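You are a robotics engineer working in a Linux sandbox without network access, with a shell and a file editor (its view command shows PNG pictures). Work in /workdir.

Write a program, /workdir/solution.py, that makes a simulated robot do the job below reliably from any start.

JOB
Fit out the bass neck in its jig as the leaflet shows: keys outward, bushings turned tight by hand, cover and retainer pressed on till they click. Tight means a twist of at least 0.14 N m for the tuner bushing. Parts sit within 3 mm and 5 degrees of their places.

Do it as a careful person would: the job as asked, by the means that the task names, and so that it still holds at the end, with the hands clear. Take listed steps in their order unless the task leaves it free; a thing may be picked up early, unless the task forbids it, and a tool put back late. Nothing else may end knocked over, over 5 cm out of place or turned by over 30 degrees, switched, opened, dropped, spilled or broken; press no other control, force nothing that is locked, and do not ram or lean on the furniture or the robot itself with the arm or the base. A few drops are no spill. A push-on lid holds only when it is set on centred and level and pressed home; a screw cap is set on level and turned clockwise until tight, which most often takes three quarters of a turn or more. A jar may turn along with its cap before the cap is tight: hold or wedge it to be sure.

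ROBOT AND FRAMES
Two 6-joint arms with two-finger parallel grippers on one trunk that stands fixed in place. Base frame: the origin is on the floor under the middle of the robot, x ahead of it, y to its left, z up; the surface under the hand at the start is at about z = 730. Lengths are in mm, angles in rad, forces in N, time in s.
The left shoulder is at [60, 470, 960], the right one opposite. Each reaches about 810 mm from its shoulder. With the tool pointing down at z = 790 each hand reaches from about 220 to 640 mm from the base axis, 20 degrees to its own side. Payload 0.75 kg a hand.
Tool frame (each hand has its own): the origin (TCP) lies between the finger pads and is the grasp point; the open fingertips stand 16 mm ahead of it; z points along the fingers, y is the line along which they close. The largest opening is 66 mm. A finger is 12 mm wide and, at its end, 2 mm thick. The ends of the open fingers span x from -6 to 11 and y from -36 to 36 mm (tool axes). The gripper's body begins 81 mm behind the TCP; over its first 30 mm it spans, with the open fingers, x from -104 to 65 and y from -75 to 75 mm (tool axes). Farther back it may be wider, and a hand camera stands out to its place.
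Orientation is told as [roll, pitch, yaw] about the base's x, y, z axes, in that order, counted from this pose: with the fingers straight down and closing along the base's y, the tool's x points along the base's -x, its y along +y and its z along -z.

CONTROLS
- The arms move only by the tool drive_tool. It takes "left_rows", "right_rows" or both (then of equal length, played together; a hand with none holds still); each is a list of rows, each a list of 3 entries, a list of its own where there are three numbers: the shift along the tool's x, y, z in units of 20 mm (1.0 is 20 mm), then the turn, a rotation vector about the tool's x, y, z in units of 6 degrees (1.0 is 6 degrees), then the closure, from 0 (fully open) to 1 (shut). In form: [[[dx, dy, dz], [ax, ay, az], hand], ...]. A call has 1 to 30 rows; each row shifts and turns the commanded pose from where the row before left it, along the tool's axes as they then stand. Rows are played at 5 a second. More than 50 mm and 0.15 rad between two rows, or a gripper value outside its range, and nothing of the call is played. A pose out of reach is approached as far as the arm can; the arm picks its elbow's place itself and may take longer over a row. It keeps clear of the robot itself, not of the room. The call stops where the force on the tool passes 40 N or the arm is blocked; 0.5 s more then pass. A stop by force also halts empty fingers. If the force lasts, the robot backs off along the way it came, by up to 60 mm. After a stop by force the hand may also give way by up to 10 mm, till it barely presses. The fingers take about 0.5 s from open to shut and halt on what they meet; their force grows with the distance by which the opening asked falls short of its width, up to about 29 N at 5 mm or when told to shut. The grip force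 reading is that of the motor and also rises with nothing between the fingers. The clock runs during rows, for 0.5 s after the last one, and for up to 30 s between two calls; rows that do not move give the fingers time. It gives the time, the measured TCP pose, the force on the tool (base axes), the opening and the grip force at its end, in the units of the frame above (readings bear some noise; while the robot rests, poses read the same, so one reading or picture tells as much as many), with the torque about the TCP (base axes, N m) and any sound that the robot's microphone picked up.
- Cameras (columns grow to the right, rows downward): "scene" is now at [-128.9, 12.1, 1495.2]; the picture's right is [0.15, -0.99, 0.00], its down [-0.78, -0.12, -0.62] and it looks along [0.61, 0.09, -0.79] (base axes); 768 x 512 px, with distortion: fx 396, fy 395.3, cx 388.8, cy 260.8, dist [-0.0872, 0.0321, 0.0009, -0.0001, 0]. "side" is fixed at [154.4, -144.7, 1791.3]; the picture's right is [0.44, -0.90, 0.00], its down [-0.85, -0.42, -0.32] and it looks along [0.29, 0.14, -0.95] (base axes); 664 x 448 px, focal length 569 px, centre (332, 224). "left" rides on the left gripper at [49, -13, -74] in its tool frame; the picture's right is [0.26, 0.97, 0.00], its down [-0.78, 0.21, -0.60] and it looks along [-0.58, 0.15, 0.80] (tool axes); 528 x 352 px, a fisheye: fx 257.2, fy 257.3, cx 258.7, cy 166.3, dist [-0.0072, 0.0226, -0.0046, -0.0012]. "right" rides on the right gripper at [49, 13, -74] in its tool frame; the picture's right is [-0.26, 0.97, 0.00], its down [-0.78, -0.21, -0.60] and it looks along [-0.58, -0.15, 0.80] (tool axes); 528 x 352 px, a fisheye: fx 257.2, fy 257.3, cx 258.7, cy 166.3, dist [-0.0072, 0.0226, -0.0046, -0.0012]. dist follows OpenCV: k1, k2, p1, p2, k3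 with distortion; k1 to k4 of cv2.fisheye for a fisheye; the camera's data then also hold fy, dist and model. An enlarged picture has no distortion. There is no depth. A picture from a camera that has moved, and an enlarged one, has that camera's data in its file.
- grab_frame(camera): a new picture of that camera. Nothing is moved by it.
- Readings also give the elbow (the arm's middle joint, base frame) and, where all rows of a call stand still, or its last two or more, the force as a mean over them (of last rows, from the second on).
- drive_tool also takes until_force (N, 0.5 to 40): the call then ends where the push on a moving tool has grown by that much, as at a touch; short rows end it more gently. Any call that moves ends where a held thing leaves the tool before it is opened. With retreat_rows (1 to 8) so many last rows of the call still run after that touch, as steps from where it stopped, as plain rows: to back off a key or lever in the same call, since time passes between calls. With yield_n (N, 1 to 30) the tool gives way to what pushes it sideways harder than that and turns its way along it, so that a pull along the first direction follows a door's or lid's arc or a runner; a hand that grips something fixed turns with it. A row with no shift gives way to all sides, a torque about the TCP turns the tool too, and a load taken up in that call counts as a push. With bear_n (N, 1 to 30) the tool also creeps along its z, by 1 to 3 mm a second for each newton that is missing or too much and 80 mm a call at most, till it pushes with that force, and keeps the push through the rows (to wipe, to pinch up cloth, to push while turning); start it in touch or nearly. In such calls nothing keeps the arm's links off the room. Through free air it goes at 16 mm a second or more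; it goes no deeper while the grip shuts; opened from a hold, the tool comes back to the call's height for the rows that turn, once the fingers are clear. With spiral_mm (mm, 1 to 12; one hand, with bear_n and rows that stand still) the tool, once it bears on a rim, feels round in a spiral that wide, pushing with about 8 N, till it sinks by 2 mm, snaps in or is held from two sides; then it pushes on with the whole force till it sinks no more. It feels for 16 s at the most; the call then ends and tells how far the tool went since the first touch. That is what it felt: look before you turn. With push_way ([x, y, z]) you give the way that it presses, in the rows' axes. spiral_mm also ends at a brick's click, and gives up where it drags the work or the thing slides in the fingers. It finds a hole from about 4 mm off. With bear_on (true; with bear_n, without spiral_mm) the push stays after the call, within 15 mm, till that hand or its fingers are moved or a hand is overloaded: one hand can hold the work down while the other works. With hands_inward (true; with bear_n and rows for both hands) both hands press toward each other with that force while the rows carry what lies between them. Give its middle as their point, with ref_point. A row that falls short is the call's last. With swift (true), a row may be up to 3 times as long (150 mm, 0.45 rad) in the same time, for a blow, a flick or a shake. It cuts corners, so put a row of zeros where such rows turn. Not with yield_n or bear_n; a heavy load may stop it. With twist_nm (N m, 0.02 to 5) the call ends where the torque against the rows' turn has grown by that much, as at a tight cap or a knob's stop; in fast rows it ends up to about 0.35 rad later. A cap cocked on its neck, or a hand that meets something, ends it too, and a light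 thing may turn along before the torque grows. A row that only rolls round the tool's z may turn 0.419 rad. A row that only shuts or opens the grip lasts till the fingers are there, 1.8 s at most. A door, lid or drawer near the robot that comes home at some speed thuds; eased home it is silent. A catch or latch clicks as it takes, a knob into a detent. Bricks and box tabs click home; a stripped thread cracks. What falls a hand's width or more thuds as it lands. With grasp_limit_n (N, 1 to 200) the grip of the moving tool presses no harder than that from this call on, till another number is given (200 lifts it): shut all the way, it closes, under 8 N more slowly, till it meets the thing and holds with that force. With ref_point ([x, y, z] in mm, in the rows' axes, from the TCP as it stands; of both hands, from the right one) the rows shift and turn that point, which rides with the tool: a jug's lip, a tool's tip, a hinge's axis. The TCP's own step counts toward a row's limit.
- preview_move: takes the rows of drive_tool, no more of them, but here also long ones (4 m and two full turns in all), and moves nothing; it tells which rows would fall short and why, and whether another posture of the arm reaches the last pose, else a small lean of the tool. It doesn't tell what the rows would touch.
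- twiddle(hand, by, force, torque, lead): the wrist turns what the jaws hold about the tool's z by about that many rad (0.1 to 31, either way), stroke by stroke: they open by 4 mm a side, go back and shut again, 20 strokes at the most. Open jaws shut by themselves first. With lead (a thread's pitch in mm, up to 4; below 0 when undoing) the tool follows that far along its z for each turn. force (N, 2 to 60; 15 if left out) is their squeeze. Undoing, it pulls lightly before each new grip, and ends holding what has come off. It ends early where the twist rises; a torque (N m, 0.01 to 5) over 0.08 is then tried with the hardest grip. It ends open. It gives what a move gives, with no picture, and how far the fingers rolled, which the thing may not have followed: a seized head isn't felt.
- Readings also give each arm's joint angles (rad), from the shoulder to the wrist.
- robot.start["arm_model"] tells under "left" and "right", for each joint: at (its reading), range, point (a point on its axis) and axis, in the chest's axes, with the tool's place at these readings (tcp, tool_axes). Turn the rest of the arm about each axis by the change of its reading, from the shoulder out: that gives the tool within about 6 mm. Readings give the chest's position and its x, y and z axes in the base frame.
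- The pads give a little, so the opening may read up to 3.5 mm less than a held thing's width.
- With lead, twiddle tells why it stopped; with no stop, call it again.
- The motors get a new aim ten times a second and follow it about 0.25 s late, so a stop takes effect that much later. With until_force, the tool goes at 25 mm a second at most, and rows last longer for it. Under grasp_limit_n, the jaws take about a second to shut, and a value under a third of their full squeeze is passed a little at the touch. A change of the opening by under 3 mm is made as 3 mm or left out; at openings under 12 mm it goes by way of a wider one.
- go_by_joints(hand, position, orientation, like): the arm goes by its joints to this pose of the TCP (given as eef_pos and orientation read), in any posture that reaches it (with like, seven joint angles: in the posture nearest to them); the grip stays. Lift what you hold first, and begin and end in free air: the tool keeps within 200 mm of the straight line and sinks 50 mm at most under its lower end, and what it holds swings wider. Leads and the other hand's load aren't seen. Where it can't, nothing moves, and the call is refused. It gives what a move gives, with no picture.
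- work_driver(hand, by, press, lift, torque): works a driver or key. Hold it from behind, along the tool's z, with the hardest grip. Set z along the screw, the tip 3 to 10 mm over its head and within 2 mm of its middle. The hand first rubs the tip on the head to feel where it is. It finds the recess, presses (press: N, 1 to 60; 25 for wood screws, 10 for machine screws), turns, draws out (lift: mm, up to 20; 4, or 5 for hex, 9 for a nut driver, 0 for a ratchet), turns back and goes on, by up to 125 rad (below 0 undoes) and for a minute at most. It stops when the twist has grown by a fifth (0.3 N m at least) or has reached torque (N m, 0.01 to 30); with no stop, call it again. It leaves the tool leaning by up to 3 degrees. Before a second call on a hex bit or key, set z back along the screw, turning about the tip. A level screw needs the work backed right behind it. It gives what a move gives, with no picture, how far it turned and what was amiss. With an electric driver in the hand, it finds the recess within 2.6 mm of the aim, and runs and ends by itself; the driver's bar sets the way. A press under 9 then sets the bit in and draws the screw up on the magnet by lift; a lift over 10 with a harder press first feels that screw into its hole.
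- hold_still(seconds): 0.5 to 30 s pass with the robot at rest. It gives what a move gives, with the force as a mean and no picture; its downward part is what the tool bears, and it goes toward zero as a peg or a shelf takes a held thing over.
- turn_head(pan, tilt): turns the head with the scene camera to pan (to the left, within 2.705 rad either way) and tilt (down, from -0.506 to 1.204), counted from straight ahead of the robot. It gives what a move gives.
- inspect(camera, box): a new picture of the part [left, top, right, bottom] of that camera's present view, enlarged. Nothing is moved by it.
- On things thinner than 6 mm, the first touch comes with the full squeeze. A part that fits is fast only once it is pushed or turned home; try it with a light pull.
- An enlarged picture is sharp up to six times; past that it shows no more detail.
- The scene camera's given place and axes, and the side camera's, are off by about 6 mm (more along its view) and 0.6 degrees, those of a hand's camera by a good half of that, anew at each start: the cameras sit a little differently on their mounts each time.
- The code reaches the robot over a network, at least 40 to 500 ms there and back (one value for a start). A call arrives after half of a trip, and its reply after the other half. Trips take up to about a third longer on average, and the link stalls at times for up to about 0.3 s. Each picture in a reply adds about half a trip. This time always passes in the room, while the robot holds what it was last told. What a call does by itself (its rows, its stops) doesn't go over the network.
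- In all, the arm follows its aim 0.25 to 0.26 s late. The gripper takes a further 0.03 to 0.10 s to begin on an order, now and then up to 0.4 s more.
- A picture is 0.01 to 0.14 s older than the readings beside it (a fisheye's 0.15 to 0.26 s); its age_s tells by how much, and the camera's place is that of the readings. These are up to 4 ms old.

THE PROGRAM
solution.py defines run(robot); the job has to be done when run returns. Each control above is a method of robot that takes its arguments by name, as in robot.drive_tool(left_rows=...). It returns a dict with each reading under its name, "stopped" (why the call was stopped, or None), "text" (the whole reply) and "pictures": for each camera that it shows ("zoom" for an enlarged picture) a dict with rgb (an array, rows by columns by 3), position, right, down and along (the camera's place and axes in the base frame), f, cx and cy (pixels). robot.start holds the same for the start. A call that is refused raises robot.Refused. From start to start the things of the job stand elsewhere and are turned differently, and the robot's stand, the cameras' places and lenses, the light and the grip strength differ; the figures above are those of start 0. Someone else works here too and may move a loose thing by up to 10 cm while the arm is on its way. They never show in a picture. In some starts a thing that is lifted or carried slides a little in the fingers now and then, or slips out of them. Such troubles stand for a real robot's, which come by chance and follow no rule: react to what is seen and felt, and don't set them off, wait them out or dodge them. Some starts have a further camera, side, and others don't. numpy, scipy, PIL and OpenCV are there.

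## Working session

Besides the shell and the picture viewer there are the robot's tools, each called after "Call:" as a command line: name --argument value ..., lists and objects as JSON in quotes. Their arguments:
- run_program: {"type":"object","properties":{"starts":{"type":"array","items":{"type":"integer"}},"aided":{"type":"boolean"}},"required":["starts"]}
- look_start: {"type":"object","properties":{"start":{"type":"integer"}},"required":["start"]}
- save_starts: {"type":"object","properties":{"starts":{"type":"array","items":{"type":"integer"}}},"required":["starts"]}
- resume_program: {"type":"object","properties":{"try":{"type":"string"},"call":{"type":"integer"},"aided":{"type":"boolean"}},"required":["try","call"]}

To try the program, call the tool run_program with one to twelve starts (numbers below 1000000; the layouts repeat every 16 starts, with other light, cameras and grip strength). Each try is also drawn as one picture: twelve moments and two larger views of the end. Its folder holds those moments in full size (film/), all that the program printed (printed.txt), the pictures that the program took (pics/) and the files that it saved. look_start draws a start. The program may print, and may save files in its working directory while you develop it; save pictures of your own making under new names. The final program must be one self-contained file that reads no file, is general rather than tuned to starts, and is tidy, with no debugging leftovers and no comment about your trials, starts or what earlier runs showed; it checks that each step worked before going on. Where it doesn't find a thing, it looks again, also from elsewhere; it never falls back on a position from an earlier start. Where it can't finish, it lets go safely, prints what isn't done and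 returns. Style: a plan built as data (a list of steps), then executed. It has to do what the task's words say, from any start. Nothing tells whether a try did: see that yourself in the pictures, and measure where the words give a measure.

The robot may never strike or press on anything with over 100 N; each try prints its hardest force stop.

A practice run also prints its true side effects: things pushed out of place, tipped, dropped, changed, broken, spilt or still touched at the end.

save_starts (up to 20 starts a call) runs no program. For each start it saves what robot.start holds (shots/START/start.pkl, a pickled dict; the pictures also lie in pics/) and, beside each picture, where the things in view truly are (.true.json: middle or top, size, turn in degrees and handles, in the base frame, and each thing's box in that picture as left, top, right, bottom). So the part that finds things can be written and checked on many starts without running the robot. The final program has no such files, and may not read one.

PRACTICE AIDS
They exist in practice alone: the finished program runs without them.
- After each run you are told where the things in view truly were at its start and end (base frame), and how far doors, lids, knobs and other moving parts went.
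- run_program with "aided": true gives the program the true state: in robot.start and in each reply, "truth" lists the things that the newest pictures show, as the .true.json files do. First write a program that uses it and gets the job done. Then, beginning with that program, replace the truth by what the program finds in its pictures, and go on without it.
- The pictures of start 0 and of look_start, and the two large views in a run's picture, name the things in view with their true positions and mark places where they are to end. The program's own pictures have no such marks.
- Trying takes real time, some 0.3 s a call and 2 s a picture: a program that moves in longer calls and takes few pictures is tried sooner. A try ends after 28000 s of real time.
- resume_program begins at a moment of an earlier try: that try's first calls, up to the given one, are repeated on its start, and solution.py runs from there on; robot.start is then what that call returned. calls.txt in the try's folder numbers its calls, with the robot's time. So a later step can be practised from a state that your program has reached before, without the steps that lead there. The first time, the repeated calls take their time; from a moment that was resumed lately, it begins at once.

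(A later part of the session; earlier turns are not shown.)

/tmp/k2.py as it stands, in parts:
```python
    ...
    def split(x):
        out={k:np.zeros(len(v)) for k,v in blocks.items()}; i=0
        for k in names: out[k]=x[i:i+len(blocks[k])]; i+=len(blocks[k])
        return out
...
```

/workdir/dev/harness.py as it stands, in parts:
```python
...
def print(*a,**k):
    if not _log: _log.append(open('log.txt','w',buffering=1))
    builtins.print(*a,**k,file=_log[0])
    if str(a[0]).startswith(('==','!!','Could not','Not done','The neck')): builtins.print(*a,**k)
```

Call:
run_program --starts '[0,1,4,6,10,12]'

```text
start 0: the program ran to its end; ended at 964 s after 411 calls; force stops 1, the hardest at 40 N; side effects: none; picture: runs/054_start0/film.png
truly, at the start (base frame, mm): bass neck middle [394.0, 95.0, 753.0], turned -90.0 degrees; bass tuner middle [655.0, 357.0, 766.0], turned 12.0 degrees; tuner washer middle [466.0, 325.0, 749.0], turned -90.0 degrees; bass tuner middle [715.0, 378.0, 766.0], turned 179.0 degrees; tuner washer middle [466.0, 269.0, 749.0], turned -90.0 degrees; bass tuner middle [640.0, 266.0, 766.0], turned -90.0 degrees; tuner washer middle [466.0, 213.0, 749.0], turned -90.0 degrees; bass tuner middle [640.0, 204.0, 766.0], turned -90.0 degrees; tuner washer middle [466.0, 157.0, 749.0], turned -90.0 degrees; bass tuner middle [734.0, 161.0, 766.0], turned -28.0 degrees; tuner washer middle [466.0, 101.0, 749.0], turned -90.0 degrees; bone nut middle [413.0, -348.0, 744.0], turned -146.0 degrees; tuner bushing middle [484.0, -267.0, 748.0], turned 60.0 degrees; tuner bushing middle [523.0, -368.0, 748.0], turned -17.0 degrees; tuner bushing middle [578.0, -268.0, 748.0], turned 41.0 degrees; tuner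 bushing middle [605.0, -406.0, 738.0], turned -160.0 degrees
truly, at the end (base frame, mm): bass neck middle [395.0, 95.0, 753.0], turned -90.0 degrees; bass tuner middle [655.0, 357.0, 766.0], turned 12.0 degrees; tuner washer middle [467.0, 325.0, 749.0], turned -90.0 degrees; bass tuner middle [715.0, 378.0, 766.0], turned 179.0 degrees; tuner washer middle [467.0, 269.0, 749.0], turned -90.0 degrees; bass tuner middle [640.0, 266.0, 766.0], turned -90.0 degrees; tuner washer middle [467.0, 213.0, 749.0], turned -90.0 degrees; bass tuner middle [640.0, 204.0, 766.0], turned -90.0 degrees; tuner washer middle [467.0, 157.0, 749.0], turned -90.0 degrees; bass tuner middle [734.0, 161.0, 766.0], turned -28.0 degrees; tuner washer middle [462.0, -25.0, 741.0], turned -133.0 degrees; bone nut middle [413.0, -348.0, 744.0], turned -146.0 degrees; tuner bushing middle [484.0, -267.0, 748.0], turned 60.0 degrees; tuner bushing middle [523.0, -368.0, 748.0], turned -17.0 degrees; tuner bushing middle [578.0, -268.0, 748.0], turned 41.0 degrees; tuner bushing middle [605.0, -406.0, 738.0], turned -160.0 degrees
!!   at call 101
!!   at call 161
!!   at call 208
!!   at call 222
!!   at call 237
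!!   at call 262
!!   at call 301
!!   at call 381
!!   at call 406
== done 411 963.5

start 1: the program ran to its end; ended at 570 s after 273 calls; force stops 0; side effects: none; picture: runs/054_start1/film.png
truly, at the start (base frame, mm): bass neck middle [294.0, -5.0, 753.0], turned -90.0 degrees; bass tuner middle [574.0, 339.0, 766.0], turned -36.0 degrees; tuner washer middle [366.0, 225.0, 749.0], turned -90.0 degrees; bass tuner middle [596.0, 223.0, 766.0], turned -116.0 degrees; tuner washer middle [366.0, 169.0, 749.0], turned -90.0 degrees; bass tuner middle [621.0, 137.0, 766.0], turned -9.0 degrees; tuner washer middle [366.0, 113.0, 749.0], turned -90.0 degrees; bass tuner middle [540.0, 104.0, 766.0], turned -90.0 degrees; tuner washer middle [366.0, 57.0, 749.0], turned -90.0 degrees; bass tuner middle [634.0, 60.0, 766.0], turned -80.0 degrees; tuner washer middle [366.0, 1.0, 749.0], turned -90.0 degrees; bone nut middle [302.0, -416.0, 744.0], turned 88.0 degrees; tuner bushing middle [370.0, -412.0, 748.0], turned 178.0 degrees; tuner bushing middle [390.0, -492.0, 748.0], turned -4.0 degrees; tuner bushing middle [445.0, -384.0, 748.0], turned 170.0 degrees; tuner bushing middle [465.0, -479.0, 748.0], turned -123.0 degrees
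truly, at the end (base frame, mm): bass neck middle [295.0, -5.0, 753.0], turned -90.0 degrees; bass tuner middle [574.0, 339.0, 766.0], turned -36.0 degrees; tuner washer middle [367.0, 225.0, 749.0], turned -90.0 degrees; bass tuner middle [596.0, 223.0, 766.0], turned -116.0 degrees; tuner washer middle [351.0, -10.0, 746.0], turned -109.0 degrees; bass tuner middle [621.0, 137.0, 766.0], turned -9.0 degrees; tuner washer middle [367.0, 113.0, 749.0], turned -90.0 degrees; bass tuner middle [540.0, 104.0, 766.0], turned -90.0 degrees; tuner washer middle [367.0, 57.0, 749.0], turned -90.0 degrees; bass tuner middle [634.0, 60.0, 766.0], turned -80.0 degrees; tuner washer middle [362.0, 5.0, 748.0], turned -92.0 degrees; bone nut middle [302.0, -416.0, 744.0], turned 88.0 degrees; tuner bushing middle [370.0, -412.0, 748.0], turned 178.0 degrees; tuner bushing middle [390.0, -492.0, 748.0], turned -4.0 degrees; tuner bushing middle [445.0, -384.0, 748.0], turned 170.0 degrees; tuner bushing middle [465.0, -479.0, 748.0], turned -123.0 degrees
!!   at call 116
!!   at call 181
!!   at call 218
!!   at call 230
!!   at call 246
!!   at call 261
!! Traceback (most recent call last):
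  File "solution.py", line 2602, in run
    tilt=rng.choice([10,22,35,35,-25,-35]); force=rng.choice([4,9,200]); push=rng.choice([4,11]); more=rng.choice([8,20]); off=rng.choice([-2,0,2]); c=part.T[:3,3]*(1,1,0)
                                                                                                                                                       ^^^^^^
AttributeError: 'NoneType' object has no attribute 'T'

== done 273 570.0

start 4: the program ran to its end; ended at 834 s after 430 calls; force stops 1, the hardest at 46 N; side effects: none; picture: runs/054_start4/film.png
truly, at the start (base frame, mm): bass neck middle [444.0, 95.0, 753.0], turned -90.0 degrees; bass tuner middle [690.0, 390.0, 766.0], turned -90.0 degrees; tuner washer middle [516.0, 325.0, 749.0], turned -90.0 degrees; bass tuner middle [690.0, 328.0, 766.0], turned -90.0 degrees; tuner washer middle [516.0, 269.0, 749.0], turned -90.0 degrees; bass tuner middle [690.0, 266.0, 766.0], turned -90.0 degrees; tuner washer middle [516.0, 213.0, 749.0], turned -90.0 degrees; bass tuner middle [708.0, 141.0, 766.0], turned 133.0 degrees; tuner washer middle [516.0, 157.0, 749.0], turned -90.0 degrees; bass tuner middle [775.0, 313.0, 766.0], turned -152.0 degrees; tuner washer middle [516.0, 101.0, 749.0], turned -90.0 degrees; bone nut middle [412.0, -385.0, 744.0], turned 50.0 degrees; tuner bushing middle [552.0, -262.0, 748.0], turned 85.0 degrees; tuner bushing middle [575.0, -360.0, 748.0], turned 145.0 degrees; tuner bushing middle [597.0, -297.0, 748.0], turned -90.0 degrees; tuner bushing middle [639.0, -313.0, 748.0], turned 105.0 degrees
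truly, at the end (base frame, mm): bass neck middle [445.0, 95.0, 753.0], turned -90.0 degrees; bass tuner middle [690.0, 390.0, 766.0], turned -90.0 degrees; tuner washer middle [517.0, 325.0, 749.0], turned -90.0 degrees; bass tuner middle [690.0, 328.0, 766.0], turned -90.0 degrees; tuner washer middle [517.0, 269.0, 749.0], turned -90.0 degrees; bass tuner middle [690.0, 266.0, 766.0], turned -90.0 degrees; tuner washer middle [517.0, 213.0, 749.0], turned -90.0 degrees; bass tuner middle [708.0, 141.0, 766.0], turned 133.0 degrees; tuner washer middle [517.0, 157.0, 749.0], turned -90.0 degrees; bass tuner middle [775.0, 313.0, 766.0], turned -152.0 degrees; tuner washer middle [514.0, -42.0, 741.0], turned -49.0 degrees; bone nut middle [412.0, -385.0, 744.0], turned 50.0 degrees; tuner bushing middle [552.0, -262.0, 748.0], turned 85.0 degrees; tuner bushing middle [575.0, -360.0, 748.0], turned 145.0 degrees; tuner bushing middle [597.0, -297.0, 748.0], turned -90.0 degrees; tuner bushing middle [639.0, -313.0, 748.0], turned 105.0 degrees
!!   at call 94
!!   at call 158
!!   at call 175
!!   at call 230
!!   at call 244
!!   at call 258
!!   at call 308
!!   at call 376
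== done 430 834.2

start 6: the program ran to its end; ended at 839 s after 410 calls; force stops 0; side effects: none; picture: runs/054_start6/film.png
truly, at the start (base frame, mm): bass neck middle [344.0, 145.0, 753.0], turned -90.0 degrees; bass tuner middle [662.0, 459.0, 766.0], turned -70.0 degrees; tuner washer middle [416.0, 375.0, 749.0], turned -90.0 degrees; bass tuner middle [590.0, 378.0, 766.0], turned -90.0 degrees; tuner washer middle [416.0, 319.0, 749.0], turned -90.0 degrees; bass tuner middle [690.0, 297.0, 766.0], turned -140.0 degrees; tuner washer middle [416.0, 263.0, 749.0], turned -90.0 degrees; bass tuner middle [590.0, 254.0, 766.0], turned -90.0 degrees; tuner washer middle [416.0, 207.0, 749.0], turned -90.0 degrees; bass tuner middle [590.0, 192.0, 766.0], turned -90.0 degrees; tuner washer middle [416.0, 151.0, 749.0], turned -90.0 degrees; bone nut middle [582.0, -143.0, 744.0], turned 19.0 degrees; tuner bushing middle [409.0, -247.0, 748.0], turned -90.0 degrees; tuner bushing middle [458.0, -341.0, 748.0], turned 127.0 degrees; tuner bushing middle [497.0, -247.0, 748.0], turned -90.0 degrees; tuner bushing middle [520.0, -351.0, 738.0], turned 88.0 degrees
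truly, at the end (base frame, mm): bass neck middle [345.0, 145.0, 753.0], turned -90.0 degrees; bass tuner middle [662.0, 459.0, 766.0], turned -70.0 degrees; tuner washer middle [417.0, 375.0, 749.0], turned -90.0 degrees; bass tuner middle [590.0, 378.0, 766.0], turned -90.0 degrees; tuner washer middle [417.0, 319.0, 749.0], turned -90.0 degrees; bass tuner middle [690.0, 297.0, 766.0], turned -140.0 degrees; tuner washer middle [417.0, 263.0, 749.0], turned -90.0 degrees; bass tuner middle [590.0, 254.0, 766.0], turned -90.0 degrees; tuner washer middle [414.0, 6.0, 741.0], turned 173.0 degrees; bass tuner middle [590.0, 192.0, 766.0], turned -90.0 degrees; tuner washer middle [417.0, 151.0, 749.0], turned -90.0 degrees; bone nut middle [582.0, -143.0, 744.0], turned 19.0 degrees; tuner bushing middle [409.0, -247.0, 748.0], turned -90.0 degrees; tuner bushing middle [458.0, -341.0, 748.0], turned 127.0 degrees; tuner bushing middle [497.0, -247.0, 748.0], turned -90.0 degrees; tuner bushing middle [520.0, -351.0, 738.0], turned 88.0 degrees
!!   at call 93
!!   at call 118
!!   at call 132
!!   at call 377
!!   at call 393
== done 410 839.0

start 10: the program ran to its end; ended at 585 s after 272 calls; force stops 2, the hardest at 61 N; side effects: none; picture: runs/054_start10/film.png
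truly, at the start (base frame, mm): bass neck middle [294.0, 95.0, 753.0], turned -90.0 degrees; bass tuner middle [546.0, 362.0, 766.0], turned 173.0 degrees; tuner washer middle [366.0, 325.0, 749.0], turned -90.0 degrees; bass tuner middle [622.0, 368.0, 766.0], turned 3.0 degrees; tuner washer middle [366.0, 269.0, 749.0], turned -90.0 degrees; bass tuner middle [540.0, 266.0, 766.0], turned -90.0 degrees; tuner washer middle [366.0, 213.0, 749.0], turned -90.0 degrees; bass tuner middle [540.0, 204.0, 766.0], turned -90.0 degrees; tuner washer middle [366.0, 157.0, 749.0], turned -90.0 degrees; bass tuner middle [626.0, 178.0, 766.0], turned 173.0 degrees; tuner washer middle [366.0, 101.0, 749.0], turned -90.0 degrees; bone nut middle [366.0, -164.0, 744.0], turned 14.0 degrees; tuner bushing middle [385.0, -323.0, 748.0], turned -72.0 degrees; tuner bushing middle [415.0, -405.0, 738.0], turned 21.0 degrees; tuner bushing middle [445.0, -332.0, 748.0], turned -158.0 degrees; tuner bushing middle [485.0, -402.0, 738.0], turned -1.0 degrees
truly, at the end (base frame, mm): bass neck middle [295.0, 95.0, 753.0], turned -90.0 degrees; bass tuner middle [546.0, 362.0, 766.0], turned 173.0 degrees; tuner washer middle [367.0, 325.0, 749.0], turned -90.0 degrees; bass tuner middle [622.0, 368.0, 766.0], turned 3.0 degrees; tuner washer middle [367.0, 269.0, 749.0], turned -90.0 degrees; bass tuner middle [540.0, 266.0, 766.0], turned -90.0 degrees; tuner washer middle [366.0, 213.0, 749.0], turned -90.0 degrees; bass tuner middle [540.0, 204.0, 766.0], turned -90.0 degrees; tuner washer middle [366.0, 157.0, 749.0], turned -90.0 degrees; bass tuner middle [626.0, 178.0, 766.0], turned 173.0 degrees; tuner washer middle [325.0, 30.0, 741.0], turned -81.0 degrees; bone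 nut middle [366.0, -164.0, 744.0], turned 14.0 degrees; tuner bushing middle [385.0, -323.0, 748.0], turned -72.0 degrees; tuner bushing middle [415.0, -405.0, 738.0], turned 21.0 degrees; tuner bushing middle [445.0, -332.0, 748.0], turned -158.0 degrees; tuner bushing middle [485.0, -402.0, 738.0], turned -1.0 degrees
!!   at call 162
!!   at call 222
!!   at call 261
== done 272 585.2

start 12: the program ran to its end; ended at 310 s after 159 calls; force stops 0; side effects: none; picture: runs/054_start12/film.png
truly, at the start (base frame, mm): bass neck middle [444.0, 45.0, 753.0], turned -90.0 degrees; bass tuner middle [739.0, 383.0, 766.0], turned -2.0 degrees; tuner washer middle [516.0, 275.0, 749.0], turned -90.0 degrees; bass tuner middle [778.0, 257.0, 766.0], turned -18.0 degrees; tuner washer middle [516.0, 219.0, 749.0], turned -90.0 degrees; bass tuner middle [688.0, 261.0, 766.0], turned 157.0 degrees; tuner washer middle [516.0, 163.0, 749.0], turned -90.0 degrees; bass tuner middle [690.0, 154.0, 766.0], turned -90.0 degrees; tuner washer middle [516.0, 107.0, 749.0], turned -90.0 degrees; bass tuner middle [690.0, 92.0, 766.0], turned -90.0 degrees; tuner washer middle [516.0, 51.0, 749.0], turned -90.0 degrees; bone nut middle [421.0, -376.0, 744.0], turned 90.0 degrees; tuner bushing middle [475.0, -333.0, 748.0], turned 141.0 degrees; tuner bushing middle [581.0, -410.0, 748.0], turned -86.0 degrees; tuner bushing middle [597.0, -347.0, 748.0], turned -90.0 degrees; tuner bushing middle [641.0, -403.0, 748.0], turned -90.0 degrees
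truly, at the end (base frame, mm): bass neck middle [445.0, 45.0, 753.0], turned -90.0 degrees; bass tuner middle [739.0, 383.0, 766.0], turned -2.0 degrees; tuner washer middle [517.0, 275.0, 749.0], turned -90.0 degrees; bass tuner middle [778.0, 257.0, 766.0], turned -18.0 degrees; tuner washer middle [517.0, 219.0, 749.0], turned -90.0 degrees; bass tuner middle [688.0, 261.0, 766.0], turned 157.0 degrees; tuner washer middle [517.0, 163.0, 749.0], turned -90.0 degrees; bass tuner middle [690.0, 154.0, 766.0], turned -90.0 degrees; tuner washer middle [514.0, -18.0, 741.0], turned -77.0 degrees; bass tuner middle [690.0, 92.0, 766.0], turned -90.0 degrees; tuner washer middle [517.0, 51.0, 749.0], turned -90.0 degrees; bone nut middle [421.0, -376.0, 744.0], turned 90.0 degrees; tuner bushing middle [475.0, -333.0, 748.0], turned 141.0 degrees; tuner bushing middle [581.0, -410.0, 748.0], turned -86.0 degrees; tuner bushing middle [597.0, -347.0, 748.0], turned -90.0 degrees; tuner bushing middle [641.0, -403.0, 748.0], turned -90.0 degrees
Could not stopped in row 4 (right hand): the held thing left the tool; the commanded pose is now the measured one
!!   at call 95
Could not the fingers do not get round the washer
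!!   at call 126
Could not the fingers do not get round the washer
!!   at call 153
!! Traceback (most recent call last):
  File "solution.py", line 2602, in run
    tilt=rng.choice([10,22,35,35,-25,-35]); force=rng.choice([4,9,200]); push=rng.choice([4,11]); more=rng.choice([8,20]); off=rng.choice([-2,0,2]); c=part.T[:3,3]*(1,1,0)
                                                                                                                                                       ^^^^^^
AttributeError: 'NoneType' object has no attribute 'T'

== done 159 309.6
```

```bash
cd /workdir && cat > /tmp/tr.py <<'E'
import numpy as np,glob
np.set_printoptions(precision=2,suppress=True,linewidth=200)
R=[]
for f in sorted(glob.glob('runs/054_*/trials.txt')):
    for l in open(f): R.append([float(v) for v in l.split()]+[int(f.split('start')[1].split('/')[0])])
R=np.array(R); print(R.shape)
names='tilt force push more off ma my mz roll Fz w mz2 st ok al z wt w2 start'.split()
for c in range(5):
    print(names[c],[(v,int((R[:,c]==v).sum()),round((R[R[:,c]==v,13]==1).mean(),2)) for v in np.unique(R[:,c])])
print(' '.join('%5s'%n for n in names))
for r in R[np.lexsort((R[:,2],R[:,1],R[:,0]))]: print(' '.join('%5.1f'%v if i>4 and i not in(12,13,18) else '%5.0f'%v for i,v in enumerate(r)))
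E
python /tmp/tr.py
```

```text
Traceback (most recent call last):
  File "/tmp/tr.py", line 6, in <module>
    R=np.array(R); print(R.shape)
ValueError: setting an array element with a sequence. The requested array has an inhomogeneous shape after 1 dimensions. The detected shape was (106,) + inhomogeneous part.
```

```bash
cd /workdir && sed -i 's/for l in open(f): R.append(\[float(v) for v in l.split()\]+/for l in open(f): R.append([float(v) for v in l.split()][:18]+/' /tmp/tr.py && python /tmp/tr.py
```

```text
(106, 19)
tilt [(np.float64(-35.0), 20, np.float64(0.7)), (np.float64(-25.0), 22, np.float64(0.68)), (np.float64(10.0), 17, np.float64(0.88)), (np.float64(22.0), 19, np.float64(0.42)), (np.float64(35.0), 28, np.float64(0.57))]
force [(np.float64(4.0), 36, np.float64(0.72)), (np.float64(9.0), 36, np.float64(0.56)), (np.float64(200.0), 34, np.float64(0.65))]
push [(np.float64(4.0), 60, np.float64(0.68)), (np.float64(11.0), 46, np.float64(0.59))]
more [(np.float64(8.0), 48, np.float64(0.67)), (np.float64(20.0), 58, np.float64(0.62))]
off [(np.float64(-2.0), 38, np.float64(0.42)), (np.float64(0.0), 43, np.float64(0.77)), (np.float64(2.0), 25, np.float64(0.76))]
 tilt force  push  more   off    ma    my    mz  roll    Fz     w   mz2    st    ok    al     z    wt    w2 start
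  -35     4     4    20     0  -0.2   0.6   1.3   0.0   3.1  21.1   1.3   501     1   0.0  -1.0   1.0  21.1     6
  -35     4     4    20     0  -1.2   0.5   1.2  -0.1  10.8  21.1   1.4   505     1   0.2  -1.2   0.8  21.1     6
  -35     4     4    20     2   0.3  -0.4   1.6   0.0   0.1  20.7   1.4   512     1  -3.6  -0.8   1.6  20.7     6
  -35     4    11    20     0  -0.6   0.0   1.0  -0.1  14.2  36.3   1.0   512     1  -1.6 -16.1   4.2  16.1     0
  -35     4    11    20     2  -0.3   0.6   0.8  -0.0  12.3  39.5   0.9   507     1  -2.9 -16.8   2.6  19.6     0
  -35     4    11     8    -2  -1.9   0.9   1.1   0.1  13.6  24.9   1.0   516     1   1.5  -0.0  37.2   0.0     4
  -35     4    11     8     0  -0.7  -1.0   0.7  -0.1   9.4  27.5   0.7   518    -1   0.0   0.0   0.0   0.0     4
  -35     9     4    20     0  -0.4  -0.0   1.7  -0.2   2.1  20.6   1.8   497     1  -0.4  -1.4   3.0  20.6    10
  -35     9     4     8     2  -0.5  -1.2   1.7   0.4  -1.0   0.0   1.7   507     0   0.0   0.0   0.0   0.0    10
  -35     9     4     8    -2   0.5   0.3   1.2   0.1   4.6  20.9   1.1   518     1   0.4  -0.9   1.5  20.9     4
  -35     9    11    20    -2  -0.8   0.7   0.7   0.1  14.7  17.9   0.9   504    -1   0.0   0.0   0.0   0.0     0
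  -35     9    11    20     0  -0.9  -0.8   1.4   0.3  16.8  20.8   1.4   506     1   1.8  -0.6   1.2  20.8    10
  -35     9    11    20    -2  -0.2   0.4   1.3  -0.1  14.2  16.8   1.5   506     0   0.0   0.0   0.0   0.0    10
  -35     9    11     8     0   0.0  -0.2   1.1  -0.1  12.7  20.7   0.9   503     1   1.6  -0.4   1.4  20.7     6
  -35     9    11    20     2  -0.5  -1.5   1.2  -0.1  11.2  20.7   1.2   506     1  -0.5  -0.8   0.6  20.7     6
  -35   200     4    20     2  -0.4  -0.9   1.6   0.2   9.1  20.2   1.7   493     1  -1.8  -1.1   2.0  20.2    10
  -35   200     4    20    -2  -0.7  -1.0   1.5   0.2   7.5   0.0   3.3   489     0   0.0   0.0   0.0   0.0     6
  -35   200    11    20     0  -0.9  -0.1   1.1  -0.1  11.6  20.3   1.2   453     1   1.7  -0.7   1.0  20.3     1
  -35   200    11     8    -2  -0.5   0.2   1.0   0.1  15.7  18.0   1.4   518    -1   0.0   0.0   0.0   0.0     4
  -35   200    11    20     0  -0.4   0.0   1.1  -0.0  14.3  20.2   1.0   518     1   0.1  -0.8   1.7  20.2     4
  -25     4     4    20     2  -0.6  -1.1   0.6   0.1  10.4  20.9   0.7   537     1  -0.1  -0.3   0.3  20.9     4
  -25     4     4    20     0  -1.4   0.9   1.1  -0.3   5.9  21.1   1.1   515     1   1.6  -0.7   0.6  21.1     6
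  -25     4    11     8    -2  -0.9  -0.5   1.2   0.2  14.1  28.1   1.2   508     1   2.2  -3.1  27.6   0.0    10
  -25     9     4    20     0  -0.4  -0.0   1.2  -0.0   1.7  20.7   0.7   510    -1   0.0   0.0   0.0   0.2     0
  -25     9     4     8     2  -1.4  -0.3   1.5  -0.0   9.5  20.8   1.4   456     1  -1.7  -0.8   2.3  20.8     1
  -25     9     4    20     0  -0.6   0.3   1.2  -0.2  10.0  20.8   1.3   456     1   1.4  -0.6   1.5  20.8     1
  -25     9     4    20    -2  -0.7  -0.1   1.2  -0.2   6.9  21.1   1.3   510    -1   0.0   0.0   0.0   0.0     6
  -25     9    11     8    -2  -0.3  -1.0   1.0   0.1  13.2  20.7   0.8   532    -1   0.0   0.0   0.0   0.9     4
  -25     9    11     8     0  -0.0  -0.6   0.7  -0.1  13.5  20.9   0.7   536     1   0.7  -0.3   1.0  20.9     4
  -25     9    11     8     0  -1.1  -0.7   0.5  -0.0  15.4  20.9   0.6   537     1   1.0  -0.4   0.6  20.9     4
  -25     9    11    20     2  -1.3  -1.2   0.9  -0.0  14.2  20.7   1.1   508     1   0.6  -0.6   2.6  20.7     6
  -25   200     4    20     0  -0.4  -0.4   0.6   0.2   7.3   0.0   2.6   514     0   0.0   0.0   0.0   0.0     0
  -25   200     4     8     0   0.3   0.7   0.8  -0.1   3.2  20.7   0.5   510     1  -0.6  -0.2   1.8  20.7     0
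  -25   200     4    20     0   0.3  -0.9   0.8   0.2   1.0  19.9   0.7   511     1  -0.4  -0.6   1.7  19.9     0
  -25   200     4     8     2  -0.4  -0.5   1.1  -0.0   1.4  20.1   1.2   514    -1   0.0   0.0   0.0   0.0     0
  -25   200     4     8    -2  -1.0   0.5   1.4  -0.2  13.5  19.8   2.0   454    -1   0.0   0.0   0.0   0.0     1
  -25   200     4    20     0   0.0  -0.3   0.9  -0.2   9.7  20.7   0.9   535     1   0.1   0.1   2.3  20.7     4
  -25   200     4    20     0  -0.2   0.4   0.8   0.0   1.9  20.5   0.8   536     1  -1.4  -0.3   0.9  20.5     4
  -25   200     4    20     2  -0.8   0.6   0.9  -0.2   8.2  20.2   1.1   537     1  -4.2  -0.8   2.4  20.2     4
  -25   200    11     8     0  -0.2  -0.2   0.5   0.0  15.1  20.1   0.6   512     1   0.0   0.1   0.9  20.1     0
  -25   200    11    20    -2  -2.0   0.2   0.9  -0.1  16.3   0.0   0.9   514     0   0.0   0.0   0.0   0.0     6
  -25   200    11    20    -2  -0.7  -0.4   1.0  -0.1  13.4  19.9   0.9   513     1   2.9  -0.1   1.6  19.9     6
   10     4     4    20     0  -0.8  -0.4   0.5  -0.2   8.2  21.1   0.7   492     1  -3.0  -0.7   0.4  21.1     1
   10     4     4    20     2  -1.2   0.2   0.6   0.0   6.8  26.5   0.6   513    -1   0.0   0.0   0.0   5.5     1
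   10     4     4    20     0  -0.4  -1.1   0.2   0.1  10.2  21.1   0.3   562     1  -0.2  -0.4   0.5  21.1     6
   10     4    11    20     0  -0.8   0.8  -0.1   0.0  14.4  39.3  -0.1   561     1  -1.8 -14.6  60.4  22.2     0
   10     4    11     8    -2  -1.4   0.2   0.1   0.1  12.6  20.8   0.2   487     1   1.8  -0.4   0.7  21.1     1
   10     4    11    20    -2  -1.4  -0.5   0.1  -0.0  16.1  34.6   0.3   561     1  -0.7 -15.4   1.9  12.4    10
   10     4    11    20     2  -0.4  -1.4   0.3  -0.4  15.5  39.8   0.4   560     1  -5.3 -11.6   5.8  20.8    10
   10     4    11     8     2  -2.2  -0.3   0.1   0.0  15.8  21.1   0.4   560     1   0.6  -0.1   0.3  21.1     6
   10     9     4     8    -2  -0.7  -0.7   0.3  -0.0   9.0  21.1   0.7   560     1   2.2  -0.3   1.2  21.1     0
   10     9     4     8     2  -0.7   0.0  -0.3   0.0  11.4  20.9  -0.2   592     1  -0.9   0.1   0.6  20.9     4
   10     9    11    20     0  -1.6  -0.2  -0.2  -0.0  14.7  20.9  -0.0   566    -1   0.0   0.0   0.0   1.5     0
   10     9    11     8     0  -1.4  -0.9   0.3  -0.1  13.3  23.4   0.1   512     1   2.2   5.5  35.9  21.1     1
   10     9    11     8     2  -1.2   0.9  -0.8   0.1  15.5  20.9  -0.7   590     1  -1.6   0.3   0.1  20.9     4
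   10   200     4     8    -2  -0.9   0.6   0.4  -0.0   9.1  20.3   0.2   565     1   3.6   0.7   1.3  20.3     0
   10   200     4    20     2  -0.8   0.7  -0.6  -0.1   9.4  20.2  -0.5   591     1  -2.4   0.4   0.6  20.2     4
   10   200     4     8     2  -0.5   0.5   0.6   0.1   3.9  20.3   0.7   563     1  -1.4   0.2   0.7  20.3     6
   10   200     4    20    -2  -2.6  -0.4   0.3  -0.1   2.0  20.3   0.9   561     1   3.6  -0.7   1.3  20.3     6
   22     4     4     8     0  -1.9  -0.2   2.8   0.0   8.4  20.9   3.0   526     1  -1.8   1.0   6.9  20.9     0
   22     4     4     8     0   0.1  -0.6   0.5  -0.0   1.6  20.9   0.4   546     1  -0.9  -0.8   0.3  20.9     4
   22     4     4     8    -2  -2.6   0.1  -0.2  -0.2  10.0  21.1  -0.1   514     1   2.3  -1.0   0.6  21.1     6
   22     4    11    20     0  -2.1  -0.2  -0.1   0.2  14.5  31.7  -0.0   551    -1   0.0   0.0   0.0   7.7     4
   22     4    11    20     2  -0.1   0.5   0.2   0.1  13.8  40.0  -0.2   547    -1   0.0   0.0   0.0  20.0     4
   22     4    11    20     2  -1.7   0.2   0.3   0.1  14.6  39.8   0.4   524    -1   0.0   0.0   0.0  19.9     6
   22     9     4    20    -2  -1.1  -0.5   0.2  -0.2   9.6  19.2   0.5   520    -1   0.0   0.0   0.0   0.0     0
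   22     9     4     8    -2  -0.4  -0.4   0.1  -0.1  10.4  20.9   0.3   518    -1   0.0   0.0   0.0   0.0     0
   22     9     4     8     0  -2.5  -0.9   0.5   0.0   7.2  20.8   0.6   519     1   3.0  -0.3   0.6  20.8    10
   22     9     4     8     2  -1.9   0.3   0.3   0.2   6.8  20.9   0.8   547     1  -0.9  -0.7   0.6  20.9     4
   22     9    11    20     2  -0.9   0.2   0.5  -0.0  16.1  38.2   0.6   467    -1   0.0   0.0   0.0  19.0     1
   22     9    11     8    -2  -1.0   0.4   0.7  -0.4  16.4  20.0   0.7   464    -1   0.0   0.0   0.0   0.0     1
   22     9    11    20    -2  -0.7  -0.3   0.6  -0.3  16.3  33.3   0.5   466    -1   0.0   0.0   0.0  12.5     1
   22     9    11     8    -2  -0.9   0.8   0.3   0.2  12.0  20.9   0.3   543    -1   0.0   0.0   0.0   0.0     4
   22   200     4     8    -2  -0.9   0.5   0.2  -0.0   7.5  20.3   0.4   517     1   2.4   0.1   1.1  20.3     0
   22   200     4    20    -2  -1.0   0.3   0.9  -0.3  11.9  20.3   0.6   464     1   3.6   0.5   0.9  20.3     1
   22   200     4     8     0  -1.5  -0.2   0.2   0.0   7.8  20.0   0.9   550    -1   0.0   0.0   0.0   0.0     4
   22   200    11     8    -2  -0.5   0.1   0.2   0.0  13.1   0.0   0.3   519     0   0.0   0.0   0.0   0.0     0
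   22   200    11    20    -2  -0.9  -0.5   0.0   0.1  13.9  20.2   0.3   543     1   4.2   0.8   1.3  20.2     4
   35     4     4     8     0  -0.8   0.3   0.9  -0.0   5.0  21.1   1.0   497     1   1.0  -0.3   1.1  21.1     0
   35     4     4    20     0  -1.2   0.4   0.8   0.0   4.2  21.1   0.7   455     1   0.5  -0.5   0.5  21.1     1
   35     4     4     8    -2  -0.3   0.7   0.9   0.2   2.0  16.6   0.8   503     0   0.0   0.0   0.0   0.0    10
   35     4     4     8     0  -1.3  -1.4   0.6   0.2   5.3  20.9   0.7   521     1  -0.1  -1.1   1.1  20.9     4
   35     4     4    20     0   0.3  -0.1   0.8   0.2   6.7  20.9   1.0   522     1  -1.1  -1.1   0.5  20.9     4
   35     4     4     8     0  -1.0   0.9   1.0   0.1   5.4  21.1   1.1   500     1   1.4  -1.0   0.9  21.1     6
   35     4     4     8    -2  -0.8   1.2   1.9  -0.1   2.3   0.0   2.7   505     0   0.0   0.0   0.0   0.0     6
   35     4     4     8     2   0.9   0.4   1.2   0.1   4.5  21.1   1.2   508     1  -3.1  -1.1   0.1  21.1     6
   35     4    11    20     0   0.3  -0.1   0.4  -0.0  15.2  39.5   0.4   499    -1   0.0   0.0   0.0  10.3     0
   35     4    11     8     0   0.6  -0.2   0.4   0.0  13.8  28.3   0.5   510     1  -2.0  -3.6  28.7   0.0     0
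   35     4    11    20     0  -1.1   0.4   0.7   0.2  16.9  39.6   0.8   496    -1   0.0   0.0   0.0  19.4    10
   35     4    11    20    -2  -0.1   0.7   1.0   0.1  14.1  39.8   1.0   499    -1   0.0   0.0   0.0  16.4     6
   35     9     4     8    -2  -1.2   0.4   1.0   0.2   9.8   0.0   1.7   494     0   0.0   0.0   0.0   0.0    10
   35     9     4     8     0  -0.8   0.9   0.7   0.2   6.9  20.7   1.2   528     1  -0.5  -1.0   0.9  20.7     4
   35     9     4    20    -2  -0.2  -0.1   1.2   0.3  10.3  20.7   1.2   506     1   1.0  -0.9   0.7  20.7     6
   35     9     4    20    -2  -0.1  -0.9   1.4   0.1   8.0  18.7   1.3   509    -1   0.0   0.0   0.0   0.0     6
   35     9    11    20     0   0.6  -0.3   0.4   0.1  10.9  20.9   0.5   493     1   0.7  -0.4   0.9  20.9     0
   35     9    11    20     2  -0.9   0.2   1.0  -0.0  16.4  23.9   0.9   510     1  -0.1   0.1   0.6  20.8    10
   35     9    11    20    -2   0.1   0.1   1.3   0.1  11.1  15.6   1.3   506     0   0.0   0.0   0.0   0.0     6
   35   200     4    20     0  -0.7  -0.5   0.7  -0.2   7.4   0.0   2.3   509     0   0.0   0.0   0.0   0.0     0
   35   200     4     8     0  -0.6  -0.0   1.8   0.2   1.8   0.0   2.3   508     0   0.0   0.0   0.0   0.0     0
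   35   200     4    20    -2  -0.0   0.1   0.9  -0.2   9.4  20.3   0.9   452     1   2.7   0.2   1.0  20.3     1
   35   200     4     8    -2   0.5   0.2   1.0   0.2   8.2   0.0   2.6   502     0   0.0   0.0   0.0   0.0    10
   35   200     4    20    -2   0.8   0.1   2.2   0.1   5.6   0.0   2.2   494     0   0.0   0.0   0.0   0.0    10
   35   200     4     8     0  -0.3  -0.7   1.0   0.1   8.7  20.2   1.1   522     1   0.7  -0.7   1.1  20.2     4
   35   200     4    20     2  -0.1   0.2   1.0   0.0   8.7  19.9   1.0   509     1  -3.1  -0.8   1.9  19.9     6
   35   200    11     8     2   0.5  -0.3   0.4  -0.0  13.1  20.1   0.5   498     1  -2.0  -0.7   0.4  20.1     0
   35   200    11     8    -2   0.5   1.3   1.1   0.1  14.7  20.3   0.7   505     1   1.4  -0.7   1.1  20.3     6
```

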